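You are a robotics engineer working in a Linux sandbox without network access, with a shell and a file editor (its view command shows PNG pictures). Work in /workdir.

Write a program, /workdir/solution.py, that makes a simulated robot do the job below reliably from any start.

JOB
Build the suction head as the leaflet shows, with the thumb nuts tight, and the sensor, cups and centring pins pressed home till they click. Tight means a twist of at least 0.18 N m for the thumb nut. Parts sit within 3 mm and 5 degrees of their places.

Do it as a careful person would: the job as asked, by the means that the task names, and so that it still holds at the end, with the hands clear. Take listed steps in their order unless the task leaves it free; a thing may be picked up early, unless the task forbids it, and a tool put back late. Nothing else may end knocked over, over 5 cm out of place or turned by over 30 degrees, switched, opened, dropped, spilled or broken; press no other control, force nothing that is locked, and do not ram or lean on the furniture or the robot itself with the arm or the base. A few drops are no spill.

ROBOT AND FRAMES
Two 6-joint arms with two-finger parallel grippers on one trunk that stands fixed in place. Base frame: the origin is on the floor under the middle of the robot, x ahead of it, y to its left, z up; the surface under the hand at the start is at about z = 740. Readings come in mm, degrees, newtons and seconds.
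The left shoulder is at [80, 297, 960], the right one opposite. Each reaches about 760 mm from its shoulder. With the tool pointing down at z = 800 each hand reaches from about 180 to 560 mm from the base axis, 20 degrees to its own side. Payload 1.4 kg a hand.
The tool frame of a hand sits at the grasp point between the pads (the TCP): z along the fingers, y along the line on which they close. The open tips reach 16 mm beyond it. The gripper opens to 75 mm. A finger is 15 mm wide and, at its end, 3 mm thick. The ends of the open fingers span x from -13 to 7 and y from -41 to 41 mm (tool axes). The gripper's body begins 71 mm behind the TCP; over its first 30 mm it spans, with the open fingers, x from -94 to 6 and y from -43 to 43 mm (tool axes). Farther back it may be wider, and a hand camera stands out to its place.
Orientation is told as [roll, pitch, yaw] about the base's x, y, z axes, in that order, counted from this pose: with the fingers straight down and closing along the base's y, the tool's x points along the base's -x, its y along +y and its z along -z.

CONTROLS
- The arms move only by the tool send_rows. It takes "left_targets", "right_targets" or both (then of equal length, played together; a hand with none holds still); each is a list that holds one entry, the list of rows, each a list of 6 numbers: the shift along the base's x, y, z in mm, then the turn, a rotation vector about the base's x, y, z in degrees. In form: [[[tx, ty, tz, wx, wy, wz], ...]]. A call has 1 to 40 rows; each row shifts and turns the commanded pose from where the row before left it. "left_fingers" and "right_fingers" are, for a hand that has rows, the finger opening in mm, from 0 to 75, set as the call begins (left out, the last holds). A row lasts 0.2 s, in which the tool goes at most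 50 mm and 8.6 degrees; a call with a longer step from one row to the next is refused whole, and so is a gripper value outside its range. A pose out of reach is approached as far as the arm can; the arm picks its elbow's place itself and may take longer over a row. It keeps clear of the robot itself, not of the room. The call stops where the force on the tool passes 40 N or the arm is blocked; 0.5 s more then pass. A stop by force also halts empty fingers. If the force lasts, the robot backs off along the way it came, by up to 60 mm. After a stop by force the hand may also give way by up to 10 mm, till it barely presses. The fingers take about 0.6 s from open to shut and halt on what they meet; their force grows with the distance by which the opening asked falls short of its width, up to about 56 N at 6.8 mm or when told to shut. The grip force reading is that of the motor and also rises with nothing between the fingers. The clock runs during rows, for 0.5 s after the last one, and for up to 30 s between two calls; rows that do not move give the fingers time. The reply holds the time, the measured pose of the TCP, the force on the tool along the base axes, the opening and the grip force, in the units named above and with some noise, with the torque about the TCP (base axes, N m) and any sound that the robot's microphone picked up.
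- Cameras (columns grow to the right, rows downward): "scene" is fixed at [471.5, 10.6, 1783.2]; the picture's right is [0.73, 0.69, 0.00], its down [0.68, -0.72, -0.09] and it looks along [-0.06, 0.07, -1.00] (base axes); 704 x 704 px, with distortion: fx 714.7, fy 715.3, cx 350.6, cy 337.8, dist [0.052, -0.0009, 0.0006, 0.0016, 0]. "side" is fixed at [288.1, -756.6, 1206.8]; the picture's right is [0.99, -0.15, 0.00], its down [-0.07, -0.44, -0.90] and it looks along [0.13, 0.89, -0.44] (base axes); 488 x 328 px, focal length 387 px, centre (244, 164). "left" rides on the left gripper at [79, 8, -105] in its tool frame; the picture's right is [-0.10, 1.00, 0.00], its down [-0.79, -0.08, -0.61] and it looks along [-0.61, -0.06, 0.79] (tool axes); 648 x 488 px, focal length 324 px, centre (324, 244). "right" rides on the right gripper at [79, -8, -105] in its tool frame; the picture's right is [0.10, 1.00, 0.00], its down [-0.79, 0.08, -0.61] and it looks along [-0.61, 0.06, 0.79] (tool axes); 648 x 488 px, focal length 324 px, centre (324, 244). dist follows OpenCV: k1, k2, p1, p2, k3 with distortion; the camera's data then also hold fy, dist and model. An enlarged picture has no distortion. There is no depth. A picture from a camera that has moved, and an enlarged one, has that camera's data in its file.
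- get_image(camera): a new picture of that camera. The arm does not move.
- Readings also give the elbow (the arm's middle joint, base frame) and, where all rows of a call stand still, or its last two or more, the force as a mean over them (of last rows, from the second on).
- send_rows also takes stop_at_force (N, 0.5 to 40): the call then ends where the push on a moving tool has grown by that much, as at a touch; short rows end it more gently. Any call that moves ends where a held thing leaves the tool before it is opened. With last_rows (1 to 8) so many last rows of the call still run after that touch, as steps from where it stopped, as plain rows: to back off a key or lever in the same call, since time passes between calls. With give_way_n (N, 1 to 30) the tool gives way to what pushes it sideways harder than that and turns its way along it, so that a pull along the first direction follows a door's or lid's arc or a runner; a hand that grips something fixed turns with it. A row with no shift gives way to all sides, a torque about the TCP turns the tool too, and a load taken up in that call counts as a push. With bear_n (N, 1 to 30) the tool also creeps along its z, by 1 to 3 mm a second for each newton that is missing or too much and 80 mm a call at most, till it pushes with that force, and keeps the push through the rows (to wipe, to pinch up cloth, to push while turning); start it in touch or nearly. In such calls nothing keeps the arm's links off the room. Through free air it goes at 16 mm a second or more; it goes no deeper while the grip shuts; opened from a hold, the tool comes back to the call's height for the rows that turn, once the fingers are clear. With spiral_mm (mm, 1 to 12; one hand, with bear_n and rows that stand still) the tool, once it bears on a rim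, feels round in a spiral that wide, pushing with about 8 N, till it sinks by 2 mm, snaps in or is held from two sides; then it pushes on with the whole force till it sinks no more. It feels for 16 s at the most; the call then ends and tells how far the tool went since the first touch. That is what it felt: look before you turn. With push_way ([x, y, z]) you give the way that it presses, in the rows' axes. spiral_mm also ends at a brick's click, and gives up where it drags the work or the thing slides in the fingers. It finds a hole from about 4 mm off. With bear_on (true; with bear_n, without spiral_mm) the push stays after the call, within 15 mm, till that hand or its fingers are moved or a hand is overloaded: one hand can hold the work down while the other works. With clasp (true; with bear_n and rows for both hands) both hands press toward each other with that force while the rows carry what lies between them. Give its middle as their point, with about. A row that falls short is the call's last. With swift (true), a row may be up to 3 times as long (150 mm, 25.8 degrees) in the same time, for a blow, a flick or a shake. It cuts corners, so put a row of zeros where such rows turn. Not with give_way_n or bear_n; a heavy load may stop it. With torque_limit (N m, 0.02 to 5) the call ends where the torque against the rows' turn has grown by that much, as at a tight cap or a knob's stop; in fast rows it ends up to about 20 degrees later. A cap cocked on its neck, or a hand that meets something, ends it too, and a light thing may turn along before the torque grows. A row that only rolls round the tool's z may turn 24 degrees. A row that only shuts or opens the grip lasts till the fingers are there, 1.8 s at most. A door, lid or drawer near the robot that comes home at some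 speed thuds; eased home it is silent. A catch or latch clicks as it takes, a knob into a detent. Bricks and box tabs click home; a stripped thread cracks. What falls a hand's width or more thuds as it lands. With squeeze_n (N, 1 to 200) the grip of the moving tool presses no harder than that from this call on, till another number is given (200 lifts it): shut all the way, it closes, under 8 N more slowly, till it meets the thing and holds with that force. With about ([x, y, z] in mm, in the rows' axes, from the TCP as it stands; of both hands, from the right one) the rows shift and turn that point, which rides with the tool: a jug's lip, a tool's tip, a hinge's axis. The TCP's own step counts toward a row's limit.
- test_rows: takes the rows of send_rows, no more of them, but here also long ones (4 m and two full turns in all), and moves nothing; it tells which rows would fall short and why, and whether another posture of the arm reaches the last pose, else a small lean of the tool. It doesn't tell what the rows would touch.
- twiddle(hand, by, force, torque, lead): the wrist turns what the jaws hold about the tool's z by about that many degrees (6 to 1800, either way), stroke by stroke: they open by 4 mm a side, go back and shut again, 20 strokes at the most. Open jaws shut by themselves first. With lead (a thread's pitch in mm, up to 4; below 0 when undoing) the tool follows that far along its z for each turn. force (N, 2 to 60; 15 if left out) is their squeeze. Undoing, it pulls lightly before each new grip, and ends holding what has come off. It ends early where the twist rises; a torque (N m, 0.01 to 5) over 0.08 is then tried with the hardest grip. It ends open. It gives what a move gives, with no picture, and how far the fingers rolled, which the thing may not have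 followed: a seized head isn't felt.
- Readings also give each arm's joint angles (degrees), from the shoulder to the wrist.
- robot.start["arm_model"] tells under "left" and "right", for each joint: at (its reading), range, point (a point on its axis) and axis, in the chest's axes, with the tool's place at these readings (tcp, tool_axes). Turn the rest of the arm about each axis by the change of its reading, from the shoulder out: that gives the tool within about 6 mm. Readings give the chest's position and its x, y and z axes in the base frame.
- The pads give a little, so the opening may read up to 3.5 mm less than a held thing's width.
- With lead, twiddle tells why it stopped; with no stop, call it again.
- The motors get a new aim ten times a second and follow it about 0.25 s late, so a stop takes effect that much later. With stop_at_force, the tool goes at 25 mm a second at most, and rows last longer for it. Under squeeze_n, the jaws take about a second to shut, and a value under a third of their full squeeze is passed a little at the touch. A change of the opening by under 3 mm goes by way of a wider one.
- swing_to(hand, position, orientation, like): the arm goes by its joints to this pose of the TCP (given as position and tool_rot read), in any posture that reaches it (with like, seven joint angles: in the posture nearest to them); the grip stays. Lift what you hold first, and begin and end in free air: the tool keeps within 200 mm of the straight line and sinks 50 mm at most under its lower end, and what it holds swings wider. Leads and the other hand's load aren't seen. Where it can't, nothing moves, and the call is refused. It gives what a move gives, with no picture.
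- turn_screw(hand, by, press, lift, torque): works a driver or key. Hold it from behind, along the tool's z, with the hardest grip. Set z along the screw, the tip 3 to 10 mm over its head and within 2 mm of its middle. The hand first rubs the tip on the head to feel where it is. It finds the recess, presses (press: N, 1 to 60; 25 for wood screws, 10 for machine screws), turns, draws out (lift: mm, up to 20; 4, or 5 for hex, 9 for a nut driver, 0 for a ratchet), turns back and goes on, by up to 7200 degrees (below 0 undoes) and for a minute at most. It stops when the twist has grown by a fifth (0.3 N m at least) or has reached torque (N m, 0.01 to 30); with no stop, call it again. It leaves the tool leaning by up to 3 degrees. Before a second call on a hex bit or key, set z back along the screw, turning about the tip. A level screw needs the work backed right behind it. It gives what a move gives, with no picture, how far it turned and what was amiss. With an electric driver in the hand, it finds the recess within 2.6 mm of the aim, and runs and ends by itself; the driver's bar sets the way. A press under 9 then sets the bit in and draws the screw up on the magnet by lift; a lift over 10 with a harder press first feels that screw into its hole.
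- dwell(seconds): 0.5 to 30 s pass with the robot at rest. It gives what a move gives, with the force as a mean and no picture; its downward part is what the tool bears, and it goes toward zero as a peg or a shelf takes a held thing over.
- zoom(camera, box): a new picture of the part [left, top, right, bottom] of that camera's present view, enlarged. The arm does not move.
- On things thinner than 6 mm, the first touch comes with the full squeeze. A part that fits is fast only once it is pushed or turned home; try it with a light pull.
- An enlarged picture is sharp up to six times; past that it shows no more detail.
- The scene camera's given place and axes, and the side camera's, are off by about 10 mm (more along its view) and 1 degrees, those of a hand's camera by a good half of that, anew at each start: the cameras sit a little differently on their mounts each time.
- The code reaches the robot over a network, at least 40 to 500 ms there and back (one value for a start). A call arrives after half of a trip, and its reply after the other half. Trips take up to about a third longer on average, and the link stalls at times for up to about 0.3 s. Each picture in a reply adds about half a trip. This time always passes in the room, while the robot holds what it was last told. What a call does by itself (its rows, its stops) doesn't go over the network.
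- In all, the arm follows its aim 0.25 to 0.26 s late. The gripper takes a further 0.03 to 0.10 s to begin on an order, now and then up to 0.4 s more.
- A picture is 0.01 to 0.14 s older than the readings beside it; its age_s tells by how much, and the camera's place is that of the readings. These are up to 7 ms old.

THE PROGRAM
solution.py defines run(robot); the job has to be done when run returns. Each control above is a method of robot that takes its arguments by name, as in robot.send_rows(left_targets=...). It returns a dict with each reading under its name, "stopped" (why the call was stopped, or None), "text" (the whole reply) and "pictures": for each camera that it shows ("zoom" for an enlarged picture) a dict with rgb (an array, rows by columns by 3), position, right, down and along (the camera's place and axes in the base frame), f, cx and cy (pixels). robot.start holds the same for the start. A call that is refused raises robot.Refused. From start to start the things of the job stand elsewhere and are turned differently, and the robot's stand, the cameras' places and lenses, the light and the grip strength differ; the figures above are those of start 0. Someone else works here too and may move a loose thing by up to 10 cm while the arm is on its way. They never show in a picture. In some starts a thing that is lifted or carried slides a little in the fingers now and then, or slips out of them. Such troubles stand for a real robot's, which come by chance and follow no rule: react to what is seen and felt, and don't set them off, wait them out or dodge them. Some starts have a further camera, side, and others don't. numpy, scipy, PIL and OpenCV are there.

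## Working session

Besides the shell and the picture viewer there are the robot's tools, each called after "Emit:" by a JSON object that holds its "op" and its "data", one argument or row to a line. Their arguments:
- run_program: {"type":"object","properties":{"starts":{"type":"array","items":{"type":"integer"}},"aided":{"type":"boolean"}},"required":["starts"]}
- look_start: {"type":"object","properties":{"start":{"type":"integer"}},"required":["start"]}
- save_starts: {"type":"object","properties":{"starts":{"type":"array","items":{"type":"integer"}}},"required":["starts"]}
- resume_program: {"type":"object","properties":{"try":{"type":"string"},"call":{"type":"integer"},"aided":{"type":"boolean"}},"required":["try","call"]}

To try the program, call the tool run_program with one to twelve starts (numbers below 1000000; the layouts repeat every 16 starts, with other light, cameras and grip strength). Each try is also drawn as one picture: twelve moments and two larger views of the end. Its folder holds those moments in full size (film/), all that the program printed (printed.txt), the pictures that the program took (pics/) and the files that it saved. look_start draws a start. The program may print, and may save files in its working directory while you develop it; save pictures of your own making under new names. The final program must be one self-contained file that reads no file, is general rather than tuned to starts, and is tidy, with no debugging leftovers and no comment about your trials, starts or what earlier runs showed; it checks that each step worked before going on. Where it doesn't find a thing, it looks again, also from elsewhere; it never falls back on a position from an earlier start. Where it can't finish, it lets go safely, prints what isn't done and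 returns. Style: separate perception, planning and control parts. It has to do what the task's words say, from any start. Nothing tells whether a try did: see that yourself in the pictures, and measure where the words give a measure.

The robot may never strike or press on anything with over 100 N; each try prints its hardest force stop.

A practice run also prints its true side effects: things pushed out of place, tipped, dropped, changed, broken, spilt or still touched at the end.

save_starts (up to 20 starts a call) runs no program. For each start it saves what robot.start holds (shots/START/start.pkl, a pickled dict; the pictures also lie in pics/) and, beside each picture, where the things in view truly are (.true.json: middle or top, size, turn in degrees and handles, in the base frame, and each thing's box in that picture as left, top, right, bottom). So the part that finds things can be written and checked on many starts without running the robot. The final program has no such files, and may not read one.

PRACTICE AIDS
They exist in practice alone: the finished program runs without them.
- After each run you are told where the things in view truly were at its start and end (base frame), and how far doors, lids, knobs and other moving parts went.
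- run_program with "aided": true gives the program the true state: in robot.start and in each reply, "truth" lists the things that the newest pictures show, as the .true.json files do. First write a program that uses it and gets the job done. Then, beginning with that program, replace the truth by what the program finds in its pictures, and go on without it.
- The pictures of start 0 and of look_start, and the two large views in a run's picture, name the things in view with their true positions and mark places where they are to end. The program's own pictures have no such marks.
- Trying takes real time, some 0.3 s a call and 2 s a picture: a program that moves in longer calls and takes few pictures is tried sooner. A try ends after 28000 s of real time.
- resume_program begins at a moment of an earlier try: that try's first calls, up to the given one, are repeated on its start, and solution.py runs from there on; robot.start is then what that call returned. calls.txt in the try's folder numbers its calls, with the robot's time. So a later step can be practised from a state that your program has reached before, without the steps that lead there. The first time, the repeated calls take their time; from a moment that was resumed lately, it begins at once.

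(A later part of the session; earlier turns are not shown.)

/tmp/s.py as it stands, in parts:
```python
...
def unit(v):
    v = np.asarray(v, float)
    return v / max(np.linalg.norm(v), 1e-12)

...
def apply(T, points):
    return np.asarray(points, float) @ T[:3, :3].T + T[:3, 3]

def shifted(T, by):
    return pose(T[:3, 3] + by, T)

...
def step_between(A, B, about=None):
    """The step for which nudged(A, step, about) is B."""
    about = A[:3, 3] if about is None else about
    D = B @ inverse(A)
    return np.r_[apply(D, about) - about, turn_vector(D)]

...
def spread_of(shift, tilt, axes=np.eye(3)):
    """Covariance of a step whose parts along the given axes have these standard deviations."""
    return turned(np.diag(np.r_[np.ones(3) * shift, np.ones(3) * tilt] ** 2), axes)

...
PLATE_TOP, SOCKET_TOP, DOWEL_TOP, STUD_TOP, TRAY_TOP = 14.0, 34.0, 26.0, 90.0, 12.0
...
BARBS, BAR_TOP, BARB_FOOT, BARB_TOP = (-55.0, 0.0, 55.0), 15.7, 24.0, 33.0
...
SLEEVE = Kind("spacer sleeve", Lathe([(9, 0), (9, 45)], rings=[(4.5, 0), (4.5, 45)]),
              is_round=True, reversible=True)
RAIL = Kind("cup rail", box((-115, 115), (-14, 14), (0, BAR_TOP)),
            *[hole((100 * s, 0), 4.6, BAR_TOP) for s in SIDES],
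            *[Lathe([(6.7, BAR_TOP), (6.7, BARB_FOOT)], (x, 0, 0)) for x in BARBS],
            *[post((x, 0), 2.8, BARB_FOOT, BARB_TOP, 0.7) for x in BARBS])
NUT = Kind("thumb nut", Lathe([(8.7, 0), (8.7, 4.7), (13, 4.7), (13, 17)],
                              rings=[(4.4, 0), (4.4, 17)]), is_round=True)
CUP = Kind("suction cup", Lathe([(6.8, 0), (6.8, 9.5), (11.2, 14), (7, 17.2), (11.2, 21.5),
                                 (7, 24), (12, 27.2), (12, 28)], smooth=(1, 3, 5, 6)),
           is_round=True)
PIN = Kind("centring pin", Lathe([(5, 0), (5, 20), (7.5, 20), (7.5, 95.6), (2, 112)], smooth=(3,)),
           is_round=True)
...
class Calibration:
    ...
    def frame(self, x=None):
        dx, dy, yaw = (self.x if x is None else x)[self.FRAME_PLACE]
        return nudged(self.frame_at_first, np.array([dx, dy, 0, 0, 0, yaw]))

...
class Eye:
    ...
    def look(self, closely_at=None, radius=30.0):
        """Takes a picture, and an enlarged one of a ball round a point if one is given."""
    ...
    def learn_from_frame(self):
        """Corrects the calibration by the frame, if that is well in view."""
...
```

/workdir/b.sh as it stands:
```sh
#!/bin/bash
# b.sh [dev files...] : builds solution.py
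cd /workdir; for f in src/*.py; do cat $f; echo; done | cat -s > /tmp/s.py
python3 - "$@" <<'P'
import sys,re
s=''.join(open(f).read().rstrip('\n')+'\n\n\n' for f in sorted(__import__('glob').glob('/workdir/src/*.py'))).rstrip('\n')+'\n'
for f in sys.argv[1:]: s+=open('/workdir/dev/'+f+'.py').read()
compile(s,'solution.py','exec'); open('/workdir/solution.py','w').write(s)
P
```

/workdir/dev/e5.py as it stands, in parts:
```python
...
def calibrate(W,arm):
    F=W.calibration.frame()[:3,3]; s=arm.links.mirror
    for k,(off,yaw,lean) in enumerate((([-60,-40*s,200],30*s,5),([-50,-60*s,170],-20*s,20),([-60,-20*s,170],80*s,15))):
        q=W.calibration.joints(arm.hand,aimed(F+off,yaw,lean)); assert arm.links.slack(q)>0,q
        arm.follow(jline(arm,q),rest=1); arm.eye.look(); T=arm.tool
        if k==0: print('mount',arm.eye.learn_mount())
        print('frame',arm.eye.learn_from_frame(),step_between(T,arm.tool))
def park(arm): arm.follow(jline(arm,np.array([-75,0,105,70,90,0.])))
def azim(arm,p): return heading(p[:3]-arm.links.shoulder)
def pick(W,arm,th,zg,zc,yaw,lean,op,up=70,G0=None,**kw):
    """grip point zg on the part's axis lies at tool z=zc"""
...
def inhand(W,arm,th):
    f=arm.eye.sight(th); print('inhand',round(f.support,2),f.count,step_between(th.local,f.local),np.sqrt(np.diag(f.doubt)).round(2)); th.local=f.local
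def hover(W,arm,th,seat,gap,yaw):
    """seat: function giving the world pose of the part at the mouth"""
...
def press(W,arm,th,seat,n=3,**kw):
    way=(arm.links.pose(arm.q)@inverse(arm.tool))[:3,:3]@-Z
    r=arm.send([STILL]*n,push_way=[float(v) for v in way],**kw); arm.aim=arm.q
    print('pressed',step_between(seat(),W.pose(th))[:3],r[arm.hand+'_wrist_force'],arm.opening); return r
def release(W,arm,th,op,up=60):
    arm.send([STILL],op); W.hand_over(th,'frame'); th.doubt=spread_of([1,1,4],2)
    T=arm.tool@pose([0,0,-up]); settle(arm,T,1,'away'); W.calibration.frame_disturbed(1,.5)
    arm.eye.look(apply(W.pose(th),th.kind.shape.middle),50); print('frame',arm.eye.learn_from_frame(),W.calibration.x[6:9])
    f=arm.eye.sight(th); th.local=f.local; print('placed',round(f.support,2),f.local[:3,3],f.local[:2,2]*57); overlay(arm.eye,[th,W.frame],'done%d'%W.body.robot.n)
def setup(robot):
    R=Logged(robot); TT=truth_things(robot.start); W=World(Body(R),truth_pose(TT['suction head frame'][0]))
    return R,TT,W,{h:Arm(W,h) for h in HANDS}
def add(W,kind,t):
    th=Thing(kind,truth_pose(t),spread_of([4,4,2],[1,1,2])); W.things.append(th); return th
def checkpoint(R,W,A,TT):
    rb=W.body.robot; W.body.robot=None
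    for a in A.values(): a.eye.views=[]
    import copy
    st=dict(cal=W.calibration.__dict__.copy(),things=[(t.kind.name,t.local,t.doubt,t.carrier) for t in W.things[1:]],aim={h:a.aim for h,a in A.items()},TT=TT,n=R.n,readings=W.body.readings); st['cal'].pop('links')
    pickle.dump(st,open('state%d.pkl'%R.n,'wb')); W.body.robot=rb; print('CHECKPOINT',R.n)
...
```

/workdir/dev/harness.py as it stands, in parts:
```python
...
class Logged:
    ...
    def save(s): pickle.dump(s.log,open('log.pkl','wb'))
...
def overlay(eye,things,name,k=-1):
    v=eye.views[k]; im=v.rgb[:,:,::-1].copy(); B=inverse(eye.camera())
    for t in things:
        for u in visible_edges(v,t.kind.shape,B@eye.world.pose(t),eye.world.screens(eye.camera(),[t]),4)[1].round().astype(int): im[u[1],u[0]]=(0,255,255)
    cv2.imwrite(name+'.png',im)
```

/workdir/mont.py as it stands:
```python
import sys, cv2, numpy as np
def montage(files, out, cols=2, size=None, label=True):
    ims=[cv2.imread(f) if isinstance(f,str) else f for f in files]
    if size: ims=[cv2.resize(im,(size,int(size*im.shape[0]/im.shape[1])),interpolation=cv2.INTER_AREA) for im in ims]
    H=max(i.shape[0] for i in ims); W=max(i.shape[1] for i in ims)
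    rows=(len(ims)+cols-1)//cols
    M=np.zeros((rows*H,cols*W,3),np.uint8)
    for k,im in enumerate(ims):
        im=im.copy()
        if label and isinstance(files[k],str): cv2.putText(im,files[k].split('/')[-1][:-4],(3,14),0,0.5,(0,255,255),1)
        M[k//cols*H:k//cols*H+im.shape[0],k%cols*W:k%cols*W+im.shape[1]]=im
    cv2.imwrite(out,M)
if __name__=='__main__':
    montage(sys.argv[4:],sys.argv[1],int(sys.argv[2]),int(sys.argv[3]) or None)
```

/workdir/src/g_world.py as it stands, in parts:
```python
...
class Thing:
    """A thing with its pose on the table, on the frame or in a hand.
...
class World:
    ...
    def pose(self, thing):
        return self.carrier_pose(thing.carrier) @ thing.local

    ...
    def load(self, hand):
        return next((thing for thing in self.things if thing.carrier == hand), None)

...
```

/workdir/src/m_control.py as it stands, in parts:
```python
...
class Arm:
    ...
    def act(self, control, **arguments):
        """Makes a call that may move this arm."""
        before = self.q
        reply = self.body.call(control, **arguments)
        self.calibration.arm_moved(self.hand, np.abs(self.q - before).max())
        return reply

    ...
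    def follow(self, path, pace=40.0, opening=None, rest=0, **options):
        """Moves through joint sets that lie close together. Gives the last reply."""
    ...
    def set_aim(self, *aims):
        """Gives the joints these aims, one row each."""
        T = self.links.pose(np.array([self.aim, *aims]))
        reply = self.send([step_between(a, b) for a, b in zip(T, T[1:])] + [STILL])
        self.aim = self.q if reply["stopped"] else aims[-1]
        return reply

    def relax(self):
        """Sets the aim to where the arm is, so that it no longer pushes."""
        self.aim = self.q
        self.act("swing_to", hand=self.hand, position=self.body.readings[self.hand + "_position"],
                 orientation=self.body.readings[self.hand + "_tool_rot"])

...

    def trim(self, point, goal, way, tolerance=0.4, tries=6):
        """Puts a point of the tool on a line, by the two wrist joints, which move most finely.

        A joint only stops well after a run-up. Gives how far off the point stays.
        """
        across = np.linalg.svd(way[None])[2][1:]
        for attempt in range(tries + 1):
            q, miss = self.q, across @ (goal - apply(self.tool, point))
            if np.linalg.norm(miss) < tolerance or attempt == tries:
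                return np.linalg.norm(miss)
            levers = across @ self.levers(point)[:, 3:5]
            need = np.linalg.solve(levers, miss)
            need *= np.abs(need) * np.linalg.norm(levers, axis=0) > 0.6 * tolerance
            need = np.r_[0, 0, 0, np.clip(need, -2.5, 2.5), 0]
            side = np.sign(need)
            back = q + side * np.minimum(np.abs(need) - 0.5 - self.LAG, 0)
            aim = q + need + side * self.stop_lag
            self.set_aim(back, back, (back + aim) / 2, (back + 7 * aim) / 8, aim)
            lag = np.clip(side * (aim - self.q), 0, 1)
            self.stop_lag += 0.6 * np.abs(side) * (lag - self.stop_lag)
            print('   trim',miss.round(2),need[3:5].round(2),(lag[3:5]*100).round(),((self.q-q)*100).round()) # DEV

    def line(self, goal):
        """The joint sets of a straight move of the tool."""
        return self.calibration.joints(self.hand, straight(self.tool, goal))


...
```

```bash
cd /workdir; python3 - <<'E'
import re
s=open('src/m_control.py').read()
a=s.index('    def trim('); b=s.index('    def line(')
s=s[:a]+'''    def trim(self, points, goals, way, tolerance=0.4, tries=6):
        """Puts points of the tool on parallel lines, by the wrist joints, which move most finely.

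        A joint only stops well after a run-up. Gives how far off the points stay.
        """
        across = np.linalg.svd(way[None])[2][1:]
        used = slice(3, 5 if len(points) == 1 else 6)
        for attempt in range(tries + 1):
            q, miss = self.q, (goals - apply(self.tool, points)) @ across.T
            worst = np.linalg.norm(miss, axis=1).max()
            if worst < tolerance or attempt == tries:
                return worst
            levers = np.vstack([across @ self.levers(point)[:, used] for point in points])
            need = np.zeros(6)
            need[used] = np.clip(np.linalg.lstsq(levers, miss.ravel(), rcond=None)[0], -2.5, 2.5)
            need[used] *= np.abs(need[used] * levers).max(0) > 0.5 * tolerance
            side = np.sign(need)
            back = q + side * np.minimum(np.abs(need) - 0.5 - self.LAG, 0)
            aim = q + need + side * self.stop_lag
            self.set_aim(back, back, (back + aim) / 2, (back + 7 * aim) / 8, aim)
            lag = np.clip(side * (aim - self.q), 0, 1)
            self.stop_lag += 0.6 * np.abs(side) * (lag - self.stop_lag)
            print('   trim',miss.ravel().round(2),(need[3:]*100).round(),(lag[3:]*100).round(),((self.q-q)*100).round()) # DEV

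'''+s[b:]
open('src/m_control.py','w').write(s)
E
cat > dev/e8.py <<'E'
import json,glob
def truth(s):
    th={}
    for f in glob.glob(f'/workdir/shots/{s}/pics/*.true.json'):
        for t in json.load(open(f))['things']: th[(t['name'],tuple(t['centre']))]=t
    return list(th.values())
def near(name,x,y,s=0): return min((t for t in truth(s) if t['name']==name),key=lambda t:math.hypot(t['centre'][0]-x,t['centre'][1]-y))
def off(W,th,seat): return step_between(seat(),W.pose(th))[:3]
def enter(W,arm,th,seat,pts=((0,0,0),),depth=4,gap=4):
    pts=np.array(pts,float); tips=apply(th.local,pts)
    arm.follow(arm.line(shifted(arm.tool,gap*Z-off(W,th,seat))),pace=6,rest=1); print('low',off(W,th,seat))
    arm.eye.look(apply(W.pose(th),[0,0,10]),45 if th.kind is not RAIL else 100); T=arm.tool; print('frame',arm.eye.learn_from_frame(),step_between(T,arm.tool)); inhand(W,arm,th); overlay(arm.eye,[th,W.frame],'low%d'%W.body.robot.n)
    tips=apply(th.local,pts); way=unit(arm.levers(tips.mean(0))[:,1]); goals=apply(seat(),pts)
    if np.linalg.norm(goals[0]-apply(arm.tool,tips[0]))>np.linalg.norm(goals[-1]-apply(arm.tool,tips[0])): goals=goals[::-1]
    print('trim',round(arm.trim(tips,goals-0.5*Z,way),2),off(W,th,seat))
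    rate=-arm.levers(tips.mean(0))[2,1]; q=arm.q; a=(off(W,th,seat)[2]+depth)/rate+0.8
    for k in range(3):
        r=arm.set_aim(*[q+np.eye(6)[1]*v for v in ((0.8,(a+0.8)/2,a) if k==0 else (a,))]); print('dip',round(a,2),off(W,th,seat),((arm.q-q)*100).round(),r[arm.hand+'_wrist_force'])
        if off(W,th,seat)[2]<-depth+1: break
        a+=0.4
    arm.eye.look(apply(W.pose(th),[0,0,10]),45); overlay(arm.eye,[th,W.frame],'dip%d'%W.body.robot.n)
    return off(W,th,seat)[2]<-depth+1.5
def slide(W,arm,th,seat,down):
    T=shifted(arm.tool,-down*Z-off(W,th,seat)); r=arm.follow(arm.line(T),pace=8,rest=1); print('slid',off(W,th,seat),r[arm.hand+'_wrist_force'],(arm.aim-arm.q).round(2))
def let_go(W,arm,th,op):
    p=arm.tool; arm.relax(); print('relax',step_between(p,arm.tool)); release(W,arm,th,op)
def run(robot):
    s=int(os.getcwd().split('start')[-1]); R,TT,W,A=setup(robot); r,l=A['right'],A['left']
    on=lambda xy,z: (lambda: W.calibration.frame()@pose([*xy,z]))
    def sleeve(x,y,stud):
        th=add(W,SLEEVE,near('spacer sleeve',x,y)); pick(W,l,th,33,4,azim(l,th.local[:3,3]),0,40,110)
        seat=on(stud,STUD_TOP); hover(W,l,th,seat,10,azim(l,seat()[:3,3]))
        if not enter(W,l,th,seat): press(W,l,th,seat,bear_n=8,spiral_mm=3)
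        slide(W,l,th,seat,74); let_go(W,l,th,40); checkpoint(R,W,A,TT)
    def rail(z):
        th=add(W,RAIL,near('cup rail',252,70)); pick(W,l,th,9,8,-82,0,50,120)
        seat=on((0,55),STUD_TOP); hover(W,l,th,seat,10,-100)
        if not enter(W,l,th,seat,[(-100,0,0),(100,0,0)]): press(W,l,th,seat,bear_n=8,spiral_mm=3)
        slide(W,l,th,seat,STUD_TOP-z); let_go(W,l,th,50); checkpoint(R,W,A,TT); return th
    def nut(x,y,stud):
        th=add(W,NUT,near('thumb nut',x,y)); pick(W,l,th,11,11,azim(l,th.local[:3,3]),0,45,130)
        seat=on(stud,STUD_TOP); hover(W,l,th,seat,10,azim(l,seat()[:3,3]))
        enter(W,l,th,seat); checkpoint(R,W,A,TT)
        for k in range(3):
            x=l.act('twiddle',hand='left',by=720,force=15,torque=0.3,lead=1.25); print('tw',off(W,th,seat),l.q,l.opening); l.aim=l.q
            l.eye.look(apply(W.pose(th),[0,0,10]),30)
        checkpoint(R,W,A,TT)
    try:
        if s==16:
            park(r); calibrate(W,l); sleeve(242,287,(100,55)); sleeve(258,249,(-100,55)); rail(59); nut(220,336,(100,55))
        if s==32:
            park(r); calibrate(W,l); ra=rail(14); park(l); calibrate(W,r)
            for (x,y),b in(((259,-98),-55),((421,-256),0)):
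                th=add(W,CUP,near('suction cup',x,y)); pick(W,r,th,18,9,azim(r,th.local[:3,3]),0,45,130)
                seat=on((b,55),14+BARB_TOP); hover(W,r,th,seat,10,azim(r,seat()[:3,3])); enter(W,r,th,seat); checkpoint(R,W,A,TT)
                for n in(5,10,15,20,25):
                    if 'snap' in press(W,r,th,seat,n=3,bear_n=n)['text']: break
                let_go(W,r,th,45)
        if s==48:
            park(r); calibrate(W,l); nut(220,336,(100,55))
        if s==64:
            park(r); calibrate(W,l)
            th=Thing(PIN,pose([400,296,752]),spread_of([4,4,2],[1,1,2])); W.things.append(th); pick(W,l,th,80,0,azim(l,th.local[:3,3]),20,35,120)
            seat=on((102.5,0),SOCKET_TOP); hover(W,l,th,seat,10,azim(l,seat()[:3,3])); enter(W,l,th,seat); checkpoint(R,W,A,TT)
            for n in(5,10,15,20,25):
                if 'snap' in press(W,l,th,seat,n=3,bear_n=n)['text']: break
            let_go(W,l,th,35)
    finally: R.save()
E
./b.sh harness e5 e8
```

```text
(no output)
```

Emit:
{"op": "run_program", "data": {
  "starts": [16,32,48,64],
  "aided": true
}}

```text
start 16: the program crashed; ended at 70 s after 49 calls; force stops 0; side effects: sh spacer1 is still touched; picture: runs/011_start16/film.png
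truly, at the start (base frame, mm): suction head frame middle [410.0, 55.0, 785.0], turned 75.0 degrees; vacuum block middle [566.0, -177.0, 766.0], turned 88.0 degrees; spacer sleeve middle [525.0, 411.0, 762.0], turned -169.0 degrees; spacer sleeve middle [258.0, 249.0, 762.0], turned 111.0 degrees; spacer sleeve middle [475.0, 250.0, 762.0], turned 10.0 degrees; spacer sleeve middle [242.0, 287.0, 762.0], turned -161.0 degrees; cup rail middle [252.0, 70.0, 756.0], turned -82.0 degrees; cup rail middle [561.0, 93.0, 756.0], turned 86.0 degrees; tray sensor middle [495.0, -210.0, 793.0], turned 90.0 degrees; thumb nut middle [416.0, 445.0, 748.0], turned -91.0 degrees; thumb nut middle [350.0, 358.0, 760.0], turned 170.0 degrees; thumb nut middle [220.0, 336.0, 748.0], turned -50.0 degrees; thumb nut middle [466.0, 411.0, 748.0], turned -88.0 degrees; suction cup middle [421.0, -256.0, 754.0], turned -15.0 degrees; suction cup middle [315.0, -251.0, 754.0], turned 164.0 degrees; suction cup middle [259.0, -98.0, 754.0], turned 109.0 degrees
truly, at the end (base frame, mm): suction head frame middle [410.0, 55.0, 785.0], turned 75.0 degrees; vacuum block middle [566.0, -177.0, 766.0], turned 88.0 degrees; spacer sleeve middle [525.0, 411.0, 762.0], turned -169.0 degrees; spacer sleeve middle [259.0, 249.0, 871.0], turned 111.0 degrees; spacer sleeve middle [475.0, 250.0, 762.0], turned 10.0 degrees; spacer sleeve middle [275.0, 179.0, 748.0], turned -87.0 degrees; cup rail middle [252.0, 70.0, 756.0], turned -82.0 degrees; cup rail middle [561.0, 93.0, 756.0], turned 86.0 degrees; tray sensor middle [495.0, -210.0, 793.0], turned 90.0 degrees; thumb nut middle [416.0, 445.0, 748.0], turned -91.0 degrees; thumb nut middle [350.0, 358.0, 760.0], turned 170.0 degrees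; thumb nut middle [220.0, 336.0, 748.0], turned -50.0 degrees; thumb nut middle [466.0, 411.0, 748.0], turned -88.0 degrees; suction cup middle [421.0, -256.0, 754.0], turned -15.0 degrees; suction cup middle [315.0, -251.0, 754.0], turned 164.0 degrees; suction cup middle [259.0, -98.0, 754.0], turned 109.0 degrees
.7 0.8 0.8] lead [-0.1  1.   0.2 -0.4  0.3 -0.1]
grip 15.7 56.3
lifted 15.7
settle  [-0.9  0.5 -2.5] lead [ 0.3  0.3  0.7 -0.6 -0.1 -0.1]
frame True [ 1.8 -0.2  0.5 -0.5 -0.2  0.1]
inhand 0.79 187 [-0.6  2.   1.5 -0.1  1.6 -0. ] [0.2 0.  0.3 0.1 0.2 2. ]
err [ 3.3  1.5 -3.6  0.3  1.9 -0.1]
settle hover [ 0.8  2.  -0.5] [ 0.1  1.8 -0.8] [-0.1  1.7 -0.8] lead [ 0.5 -1.   0.7 -0.6  0.4  0.3]
frame True [ 0.2  0.5 -0.1 -0.1  0.1  0.1]
inhand 0.78 189 [-0.1 -0.   0.1  0.1 -0.  -0. ] [0.2 0.  0.3 0.1 0.2 2. ]
err [ 0.2  2.2 -1.  -0.1  0.4  0.4]
low [-1.5  0.2  2.4]
frame True [ 0.1  0.1  0.2 -0.1 -0.   0. ]
inhand 0.77 189 [-0.  -0.   0.1  0.   0.   0. ] [0.2 0.  0.3 0.1 0.2 2. ]
   trim [-0.2 -2.2] [-46.  10.   0.] [42. 48. -0.] [ -6.  -6.   9. -43.  -3.   4.]
   trim [-0.  -0.6] [-12.   0.   0.] [89. -0. -0.] [  2.   5. -12.  37.   2.   2.]
   trim [-0.2 -1.8] [-38.   7.   0.] [79. 52.  0.] [ -5.   0.  -1. -29.  -2.  -5.]
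trim 0.39 [ 0.6 -0.2  2.3]
dip 1.88 [-2.5  0.3 -3.6] [  9.  83.  27. -10.  -3.  -1.] [-0.7, 0.7, 1.7]
slid [ -4.7   1.9 -10.7] [-0.7, -0.1, 35.4] [ -0.2   8.1   4.5 -11.3   0.1  -0.4]
relax [ 1.8 -1.5  6.8 -0.3 -0.7 -0.1]
settle away [-0.3  1.5  0.1] lead [-0.1 -0.8 -0.6  0.1 -0.  -0.3]
frame True [0.3 1.1 0.2]
placed 0.19 [102.4  57.5  79.5] [ 2.4 -1.2]
CHECKPOINT 40
settle  [-2.7  0.1 -3.2] lead [-0.3  0.5 -0.1  0.2 -0.2 -0.5]
sight spacer sleeve 0.75 344 [ 1.2  1.7 -2.3  0.2 -0.5 -0. ]
settle grasp [-2.5  1.1 -1.2] [ 3.7 -1.3  1. ] [-1.6 -0.3  0.7] lead [-0.3  0.2  0.6 -0.1 -0.2 -0.1]
grip 16.8 55.9
lifted 16.8
Traceback (most recent call last):
  File "solution.py", line 1162, in run
    park(r); calibrate(W,l); sleeve(242,287,(100,55)); sleeve(258,249,(-100,55)); rail(59); nut(220,336,(100,55))
                                                       ~~~~~~^^^^^^^^^^^^^^^^^^^
  File "solution.py", line 1144, in sleeve
    seat=on(stud,STUD_TOP); hover(W,l,th,seat,10,azim(l,seat()[:3,3]))
                            ~~~~~^^^^^^^^^^^^^^^^^^^^^^^^^^^^^^^^^^^^^
  File "solution.py", line 1081, in hover
    q=W.calibration.joints(arm.hand,shifted(goal(),[0,0,50])); assert arm.links.slack(q)>0,q
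                                                                      ^^^^^^^^^^^^^^^^^^^^
AssertionError: [49.8 52.  42.1 88.5 88.7 -4.4]

start 32: the program crashed; ended at 108 s after 72 calls; force stops 0; side effects: sh cup2 is still touched; picture: runs/011_start32/film.png
truly, at the start (base frame, mm): suction head frame middle [410.0, 54.0, 785.0], turned 75.0 degrees; vacuum block middle [566.0, -177.0, 766.0], turned 88.0 degrees; spacer sleeve middle [525.0, 411.0, 762.0], turned -169.0 degrees; spacer sleeve middle [258.0, 249.0, 762.0], turned 111.0 degrees; spacer sleeve middle [475.0, 250.0, 762.0], turned 10.0 degrees; spacer sleeve middle [242.0, 287.0, 762.0], turned -161.0 degrees; cup rail middle [252.0, 70.0, 756.0], turned -82.0 degrees; cup rail middle [561.0, 93.0, 756.0], turned 86.0 degrees; tray sensor middle [495.0, -210.0, 793.0], turned 90.0 degrees; thumb nut middle [416.0, 445.0, 748.0], turned -91.0 degrees; thumb nut middle [350.0, 358.0, 760.0], turned 170.0 degrees; thumb nut middle [220.0, 336.0, 748.0], turned -50.0 degrees; thumb nut middle [466.0, 411.0, 748.0], turned -88.0 degrees; suction cup middle [421.0, -256.0, 754.0], turned -15.0 degrees; suction cup middle [315.0, -251.0, 754.0], turned 164.0 degrees; suction cup middle [259.0, -98.0, 754.0], turned 109.0 degrees
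truly, at the end (base frame, mm): suction head frame middle [410.0, 55.0, 785.0], turned 75.0 degrees; vacuum block middle [566.0, -177.0, 766.0], turned 88.0 degrees; spacer sleeve middle [525.0, 411.0, 762.0], turned -169.0 degrees; spacer sleeve middle [258.0, 249.0, 762.0], turned 111.0 degrees; spacer sleeve middle [475.0, 250.0, 762.0], turned 10.0 degrees; spacer sleeve middle [242.0, 287.0, 762.0], turned -161.0 degrees; cup rail middle [356.0, 70.0, 831.0], turned -105.0 degrees; cup rail middle [561.0, 93.0, 756.0], turned 86.0 degrees; tray sensor middle [495.0, -210.0, 793.0], turned 90.0 degrees; thumb nut middle [416.0, 445.0, 748.0], turned -91.0 degrees; thumb nut middle [350.0, 358.0, 760.0], turned 170.0 degrees; thumb nut middle [220.0, 336.0, 748.0], turned -50.0 degrees; thumb nut middle [466.0, 411.0, 748.0], turned -88.0 degrees; suction cup middle [421.0, -256.0, 754.0], turned -15.0 degrees; suction cup middle [315.0, -251.0, 754.0], turned 164.0 degrees; suction cup middle [339.0, 8.0, 853.0], turned 114.0 degrees
[-3.9 -4.4  4.8  0.3 -0.5 -0. ]
settle grasp [-0.5 -2.  -2.6] [1.5 1.4 0.6] [ 0.   0.3 -1.1] lead [ 0.2 -1.   0.7 -0.2  0.4  0.4]
grip 22.1 55.6
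lifted 22.1
settle  [-7.2 -8.5 45.9] lead [ 0.2  5.3  2.8 -7.9  0.1 -0.4]
frame True [ 0.4 -0.8  1.8 -0.  -0.1 -0.4]
inhand 0.72 192 [-0.8 -0.2  2.   0.4  0.1  0. ] [0.2 0.1 0.3 0.3 0.2 2. ]
err [-6.3 -8.6 45.7 -1.1  0.  -0.4]
settle hover [-5.2 -9.4 45.4] [-6.7 -8.3 45.4] [-5.  -9.4 45.4] lead [ 0.   5.2  3.  -7.9 -0.7  0.4]
frame True [-0.9  0.6  0.5 -0.  -0.   0.2]
inhand 0.59 192 [-0.5  0.2  0.9 -1.2  1.2  0. ] [0.2 0.1 0.3 0.3 0.3 2. ]
err [-4.9 -8.2 45.  -0.9  1.9 -0. ]
low [-7.4 -7.6 54.6]
frame True [ 1.  -0.8  0.2 -0.  -0.1 -0.2]
inhand 0.72 194 [ 0.3 -0.2 -0.8  1.1 -1.4 -0. ] [0.2 0.1 0.3 0.3 0.2 2. ]
REFUSED send_rows row 1 steps farther than a row can; nothing moved
Traceback (most recent call last):
  File "solution.py", line 1167, in run
    seat=on((b,55),14+BARB_TOP); hover(W,r,th,seat,10,azim(r,seat()[:3,3])); enter(W,r,th,seat); checkpoint(R,W,A,TT)
                                                                             ~~~~~^^^^^^^^^^^^^
  File "solution.py", line 1127, in enter
    print('trim',round(arm.trim(tips,goals-0.5*Z,way),2),off(W,th,seat))
                       ~~~~~~~~^^^^^^^^^^^^^^^^^^^^^^
  File "solution.py", line 1001, in trim
    self.set_aim(back, back, (back + aim) / 2, (back + 7 * aim) / 8, aim)
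    ~~~~~~~~~~~~^^^^^^^^^^^^^^^^^^^^^^^^^^^^^^^^^^^^^^^^^^^^^^^^^^^^^^^^^
  File "solution.py", line 966, in set_aim
    reply = self.send([step_between(a, b) for a, b in zip(T, T[1:])] + [STILL])
  File "solution.py", line 930, in send
    return self.act("send_rows", **options)
           ~~~~~~~~^^^^^^^^^^^^^^^^^^^^^^^^
  File "solution.py", line 922, in act
    reply = self.body.call(control, **arguments)
  File "solution.py", line 744, in call
    reply = getattr(self.robot, control)(**arguments)
  File "solution.py", line 1026, in call
    try: r=getattr(s.robot,name)(**kw)
           ~~~~~~~~~~~~~~~~~~~~~^^^^^^
Refused: row 1 steps farther than a row can; nothing moved

start 48: the program ran to its end; ended at 124 s after 43 calls; force stops 0; side effects: sh frame is still touched; picture: runs/011_start48/film.png
truly, at the start (base frame, mm): suction head frame middle [410.0, 55.0, 785.0], turned 75.0 degrees; vacuum block middle [566.0, -177.0, 766.0], turned 88.0 degrees; spacer sleeve middle [525.0, 411.0, 762.0], turned -169.0 degrees; spacer sleeve middle [258.0, 249.0, 762.0], turned 111.0 degrees; spacer sleeve middle [475.0, 250.0, 762.0], turned 10.0 degrees; spacer sleeve middle [242.0, 287.0, 762.0], turned -161.0 degrees; cup rail middle [252.0, 70.0, 756.0], turned -82.0 degrees; cup rail middle [561.0, 93.0, 756.0], turned 86.0 degrees; tray sensor middle [495.0, -210.0, 793.0], turned 90.0 degrees; thumb nut middle [416.0, 445.0, 748.0], turned -91.0 degrees; thumb nut middle [350.0, 358.0, 760.0], turned 170.0 degrees; thumb nut middle [220.0, 336.0, 748.0], turned -50.0 degrees; thumb nut middle [466.0, 411.0, 748.0], turned -88.0 degrees; suction cup middle [421.0, -256.0, 754.0], turned -15.0 degrees; suction cup middle [315.0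, -251.0, 754.0], turned 164.0 degrees; suction cup middle [259.0, -98.0, 754.0], turned 109.0 degrees
truly, at the end (base frame, mm): suction head frame middle [409.0, 56.0, 785.0], turned 76.0 degrees; vacuum block middle [566.0, -177.0, 766.0], turned 88.0 degrees; spacer sleeve middle [525.0, 411.0, 762.0], turned -169.0 degrees; spacer sleeve middle [258.0, 249.0, 762.0], turned 111.0 degrees; spacer sleeve middle [475.0, 250.0, 762.0], turned 10.0 degrees; spacer sleeve middle [242.0, 287.0, 762.0], turned -161.0 degrees; cup rail middle [252.0, 70.0, 756.0], turned -82.0 degrees; cup rail middle [561.0, 93.0, 756.0], turned 86.0 degrees; tray sensor middle [495.0, -210.0, 793.0], turned 90.0 degrees; thumb nut middle [416.0, 445.0, 748.0], turned -91.0 degrees; thumb nut middle [350.0, 358.0, 760.0], turned 170.0 degrees; thumb nut middle [434.0, 247.0, 754.0], turned 132.0 degrees; thumb nut middle [466.0, 411.0, 748.0], turned -88.0 degrees; suction cup middle [421.0, -256.0, 754.0], turned -15.0 degrees; suction cup middle [315.0, -251.0, 754.0], turned 164.0 degrees; suction cup middle [259.0, -98.0, 754.0], turned 109.0 degrees
mount True
frame True [-3.1 -0.4  0.3  0.1 -1.7  5.1]
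frame True [ 0.5 -2.5  0.2 -0.6 -0.2 -0.6]
frame True [-1.5  2.4 -0.2  0.1  0.2  0.2]
settle  [-1.6 -0.7 -1. ] lead [-0.2  0.4  0.6 -0.5 -0.2 -0.3]
sight thumb nut 0.75 271 [-3.7  3.7 -6.7  0.3  1.1 -0. ]
settle grasp [-3.6 -1.4  1.1] [-3.1 -1.4  1.2] [-3.2 -1.7  1. ] lead [-0.5  0.7  0.8 -1.6 -0.3 -0.5]
grip 23.5 56.2
lifted 23.5
settle  [-1.   0.2 -2.5] lead [ 0.2  0.5  0.4 -0.2  0.3 -0.5]
frame True [ 2.3 -0.3  0.6 -0.3 -0.2  0.2]
inhand 0.85 159 [-1.1  3.6 -1.7  0.2 -0.1 -0. ] [0.3 0.1 0.4 0.6 0.4 2. ]
err [ 3.7  2.9 -0.1 -0.4  0.1  0.3]
settle hover [-1.3  0.3 -2.9] [ 0.4  0.7 -0.1] lead [-0.1 -1.  -0.3  0.1 -0.3 -0.3]
frame True [ 0.4 -0.5 -0.3  0.1 -0.1 -0.2]
inhand 0.81 159 [ 0.2  0.1 -0.3 -0.1  0.1  0. ] [0.3 0.1 0.4 0.6 0.4 2. ]
err [ 0.7  0.2 -0.1  0.2  0.2 -0.1]
low [-2.   0.3  1. ]
frame True [ 0.3  0.2  0.2 -0.  -0.1  0.1]
inhand 0.82 157 [-0.2 -0.   0.2 -0.  -0.2 -0. ] [0.3 0.1 0.4 0.6 0.4 2. ]
   trim [-0.4 -2. ] [-46.   0.   0.] [77.  0.  0.] [-4.  2. -6. -6. -1. -4.]
   trim [-0.5 -1.5] [-35.  -0.   0.] [39.  0. -0.] [ -3.  -6.   4. -58.  -5.   7.]
   trim [0.2 0.7] [18.  0.  0.] [60. -0. -0.] [14.  1.  3.  5. 11.  5.]
   trim [0.7 0.2] [ 9. 19.  0.] [56. 53. -0.] [-10.  -4.   5.   8.   1.   0.]
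trim 0.27 [ 0.2 -0.   0.8]
dip 1.61 [-0.7 -0.1 -4.3] [  9.  93. -14.  -9.   5.  -1.] [-3.8, 1.4, 0.0]
CHECKPOINT 34
  #35 twiddle t=73.0 fingers rolled: 90.0 | strokes: 2 | stopped: the grip shut on nothing
tw [ 3.5  2.4 -4.7] [  28.4   23.5  108.    51.2   89.3 -111.8] 7.1
  #38 twiddle t=95.5 fingers rolled: 3.0 | strokes: 3 | stopped: the arm has no room for the strokes
tw [ 1.2  1.3 -8. ] [  28.4   22.9  109.6   50.3   89.1 -117.5] 6.8
  #41 twiddle t=123.7 fingers rolled: 3.0 | strokes: 3 | stopped: the arm has no room for the strokes
tw [ -2.4  -2.2 -16.2] [  29.1   24.2  109.9   49.8   89.  -117.8] 7.5
CHECKPOINT 43

start 64: the program ran to its end; ended at 67 s after 48 calls; force stops 0; side effects: none; picture: runs/011_start64/film.png
truly, at the start (base frame, mm): suction head frame middle [410.0, 54.0, 785.0], turned 75.0 degrees; vacuum block middle [566.0, -177.0, 766.0], turned 88.0 degrees; spacer sleeve middle [525.0, 411.0, 762.0], turned -169.0 degrees; spacer sleeve middle [258.0, 249.0, 762.0], turned 111.0 degrees; spacer sleeve middle [475.0, 250.0, 762.0], turned 10.0 degrees; spacer sleeve middle [242.0, 287.0, 762.0], turned -161.0 degrees; cup rail middle [252.0, 70.0, 756.0], turned -82.0 degrees; cup rail middle [561.0, 93.0, 756.0], turned 86.0 degrees; tray sensor middle [495.0, -210.0, 793.0], turned 90.0 degrees; thumb nut middle [416.0, 445.0, 748.0], turned -91.0 degrees; thumb nut middle [350.0, 358.0, 760.0], turned 170.0 degrees; thumb nut middle [220.0, 336.0, 748.0], turned -50.0 degrees; thumb nut middle [466.0, 411.0, 748.0], turned -88.0 degrees; suction cup middle [421.0, -256.0, 754.0], turned -15.0 degrees; suction cup middle [315.0, -251.0, 754.0], turned 164.0 degrees; suction cup middle [259.0, -98.0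, 754.0], turned 109.0 degrees
truly, at the end (base frame, mm): suction head frame middle [410.0, 54.0, 785.0], turned 75.0 degrees; vacuum block middle [566.0, -177.0, 766.0], turned 88.0 degrees; spacer sleeve middle [525.0, 411.0, 762.0], turned -169.0 degrees; spacer sleeve middle [258.0, 249.0, 762.0], turned 111.0 degrees; spacer sleeve middle [475.0, 250.0, 762.0], turned 10.0 degrees; spacer sleeve middle [242.0, 287.0, 762.0], turned -161.0 degrees; cup rail middle [252.0, 70.0, 756.0], turned -82.0 degrees; cup rail middle [561.0, 93.0, 756.0], turned 86.0 degrees; tray sensor middle [495.0, -210.0, 793.0], turned 90.0 degrees; thumb nut middle [416.0, 445.0, 748.0], turned -91.0 degrees; thumb nut middle [350.0, 358.0, 760.0], turned 170.0 degrees; thumb nut middle [220.0, 336.0, 748.0], turned -50.0 degrees; thumb nut middle [466.0, 411.0, 748.0], turned -88.0 degrees; suction cup middle [421.0, -256.0, 754.0], turned -15.0 degrees; suction cup middle [315.0, -251.0, 754.0], turned 164.0 degrees; suction cup middle [259.0, -98.0, 754.0], turned 109.0 degrees
mount True
frame True [-2.6 -1.3 -0.2 -0.3 -1.9  4.8]
frame True [ 0.6 -2.3  0.2 -0.3 -0.3 -0.4]
frame True [-1.8  2.3  0.1  0.2  0.4  0.2]
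settle  [-1.9 -0.1 -2.1] lead [-0.3  0.7  0.2 -0.3  0.1  0.1]
sight centring pin 0.75 282 [-5.3  3.8 -1.6  1.   1.3  0. ]
settle grasp [-2.2 -0.3 -2.2] [ 0.4 -0.2  0.2] lead [-0.2 -0.7 -0.6 -0.3 -0.1  0.4]
grip 13.6 55.5
lifted 13.6
settle  [-3.2  1.5 -5.3] lead [-0.1  0.5 -0.1 -0.1 -0.4  0.2]
frame True [ 1.1 -0.9  1.6 -0.4 -0.1 -0.3]
inhand 0.86 292 [-3.8 -2.   0.5  1.3 -2.5 -0.5] [0.3 0.1 0.5 0.7 0.3 1.9]
err [-2.   0.6 -2.7 -2.4 -1.3  0. ]
settle hover [-2.7  1.1 -3. ] [-0.7  0.1 -2.2] [-0.2  0.6 -1.3] lead [ 0.2 -0.9 -0.5 -0.1  0.2 -0.1]
frame True [ 0.1  0.7 -0.5 -0.   0.1  0.1]
inhand 0.81 298 [-0.1 -0.   0.2 -0.   0.1  0. ] [0.3 0.  0.4 0.7 0.3 1.9]
err [ 0.1  1.2 -1.9  0.2  0.3 -0.1]
low [-2.8  1.4  0.4]
frame True [ 0.5  0.2  0.6 -0.  -0.1  0. ]
inhand 0.78 301 [-0.1 -0.   0.1  0.  -0.1 -0. ] [0.3 0.  0.4 0.7 0.3 1.9]
   trim [-1.3 -2.6] [-58. -15.   0.] [48. 43.  0.] [ -6.   4. -16. -48.  -7.  -4.]
   trim [-0.7  0.4] [  5. -19.   0.] [50. 58.  0.] [-2.  2. -1. -1. -1. -2.]
   trim [-0.8  0.5] [  6. -21.   0.] [37. 32.  0.] [  4.  -5.  11.  17. -40.  -7.]
   trim [ 0.7 -1.2] [-21.  24.   0.] [58.  5.  0.] [ 5. -6.  5. -5. 58. -5.]
   trim [-1.4 -0.8] [-22. -27.   0.] [38. 20.  0.] [ -9.   8. -10. -36. -26.  -7.]
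   trim [-0.5  1.3] [ 23. -18.   0.] [79. 25.  0.] [ -2.  -4.   7. -12. -12.  -2.]
trim 1.43 [ 2.4 -0.5  1.4]
dip 1.59 [ 2.1 -0.   0.7] [ 2.  6.  4. -1. 11.  1.] [-1.0, 0.2, 3.3]
dip 1.99 [ 1.9 -0.5  0.7] [  9.  16. -13.  15.  15.   8.] [-1.8, 1.1, 4.2]
dip 2.39 [ 1.9 -0.8  0.4] [ 14.  33. -33.  29.  14.   3.] [-3.0, 1.1, 5.3]
CHECKPOINT 38
pressed [2.3 0.2 0.3] [-2.0, 0.6, 7.4] 13.6
pressed [ 2.3  0.1 -0. ] [-2.0, 2.0, 8.4] 13.6
pressed [ 2.2 -0.3  0.1] [-1.5, 0.8, 12.8] 13.6
pressed [ 2.8 -0.1 -0.3] [-1.2, 1.5, 17.1] 13.6
pressed [ 3.7 -0.6 -1. ] [-1.7, 0.4, 21.8] 13.6
relax [ 0.2  0.4  1.9 -0.  -0.1 -0. ]
settle away [ 0.3 -0.1 -0.3] lead [ 0.2 -0.9 -0.5  0.4  0.1  0.2]
frame True [0.2 0.2 0.1]
placed 0.19 [99.7 -4.4 34.5] [1.7 1.5]
```

```bash
cd /workdir; sed -n 1,32p runs/011_start32/printed.txt | cut -c1-200; ls runs/011_start16 runs/011_start48 runs/011_start48/pics; python3 mont.py v/a.png 3 648 runs/011_start16/low*.png runs/011_start16/dip*.png runs/011_start16/done*.png runs/011_start48/low*.png runs/011_start48/dip*.png runs/011_start32/dip*.png runs/011_start32/done*.png runs/011_start64/low*.png runs/011_start64/dip*.png
```

```text
mount True
frame True [-5.9 -0.7  5.8 -0.9 -1.5  4.7]
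frame True [ 0.7 -3.7 -1.2 -0.3 -0.7 -0.5]
frame True [-0.2  4.3 -1.3  0.3  0.3  0.3]
settle  [ 0.   0.7 -0.1] lead [ 0.5  0.7  0.7 -0.6  0.6  0.3]
sight cup rail 0.74 597 [-1.1 -1.1  2.2  0.   0.2 -0.6]
settle grasp [-0.5  2.1  3.1] [-0.5  2.1  3.1] [-0.5  2.1  3.1] lead [ 0.5  1.2  0.7 -1.4  0.4  0. ]
grip 27.7 56.5
lifted 27.7
settle  [-3.2  2.  -6.6] lead [-0.2  0.2  0.  -0.2  0.3 -0.2]
frame True [-1.9 -0.8 -1.7  0.1  0.2  0.1]
inhand 0.58 552 [-2.6  0.9  1.3 -0.4 -1.   0. ] [0.1 0.  0.2 0.2 0.1 0. ]
err [-4.9 -1.1 -9.6 -0.6  1.1 -0.1]
settle hover [-4.5  2.2 -6.3] [-4.3  0.8 -4.3] [-3.4  1.4 -4.1] lead [-0.2 -0.9 -1.3  0.6  1.   0.4]
frame True [-0.5 -0.6 -0.5 -0.   0.1  0. ]
inhand 0.58 552 [-0.   0.  -0.  -0.1  0.  -0. ] [0.1 0.  0.2 0.2 0.1 0. ]
err [-3.9  0.7 -4.5 -0.   0.8  0.1]
low [-3.7  2.5 -0.1]
frame True [ 0.6 -0.2  0.4 -0.1 -0.1  0. ]
inhand 0.6 594 [ 0.2 -0.1 -0.   0.5  0.1  0.1] [0.1 0.  0.2 0.3 0.2 0. ]
   trim [-1.8 -3.9 -1.6 -3.5] [-92.  13.   0.] [ 2. 67.  0.] [   9.   -7.    7. -128.  -19.   -3.]
   trim [ 2.2  0.8  1.9 -0.1] [28. 50. 10.] [ 36. 100.  38.] [ 1. -2. 15.  8.  0. 11.]
   trim [ 1.6 -0.4  1.4 -0.8] [ 0. 50.  0.] [  0. 100.   0.] [  6.  -1.  14. -15.  23.  -3.]
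   trim [ 1.2 -0.1  1.1 -0.7] [ 0. 38.  0.] [  0. 100.   0.] [  8.  -1.  43. -46.  13.  -2.]
   trim [ 1.3  0.1  1.2 -0.7] [ 0. 39. 13.] [  0. 100.  27.] [  5.   5.  36. -50.   3.  25.]
   trim [ 1.8 -0.   1.7 -0.2] [ 18.  46. -10.] [ 71. 100.  22.] [-19.   0.  16. -26.   5. -19.]
trim 1.26 [-0.3  0.3 -5. ]
dip 0.65 [-1.3  0.3 -9.7] [ -7.  58.  18. -38. -38.  -9.] [-0.4, -0.8, -0.8]
slid [ -2.3   0.4 -19.3] [-4.9, -0.5, 28.7] [-0.6  7.5  3.5 -9.7  0.  -0.7]
relax [ 0.9 -0.3  3.6 -0.2 -0.3 -0. ]
settle away [ 1.4 -0.7  0.3] lead [ 0.3 -1.5  0.6 -0.5 -0.1  0.5]
frame True [-0.3 -0.5 -0.1]
runs/011_start16:
calls.txt
dip34.png
done40.png
film
film.png
hover20.png
hover25.png
log.pkl
low28.png
pick11.png
pick44.png
pics
printed.txt
solution.py
state40.pkl

runs/011_start48:
calls.txt
dip34.png
film
film.png
hover20.png
hover24.png
log.pkl
low27.png
pick11.png
pics
printed.txt
solution.py
state34.pkl
state43.pkl

runs/011_start48/pics:
000_left.json
000_left.png
000_right.json
000_right.png
000_scene.json
000_scene.png
000_side.json
000_side.png
004_left.json
004_left.png
006_left.json
006_left.png
009_left.json
009_left.png
013_left.json
013_left.png
014_zoom.json
014_zoom.png
024_left.json
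024_left.png
025_zoom.json
025_zoom.png
029_left.json
029_left.png
030_zoom.json
030_zoom.png
032_left.json
032_left.png
033_zoom.json
033_zoom.png
041_left.json
041_left.png
042_zoom.json
042_zoom.png
045_left.json
045_left.png
046_zoom.json
046_zoom.png
049_left.json
049_left.png
050_zoom.json
050_zoom.png
053_left.json
053_left.png
054_zoom.json
054_zoom.png
```

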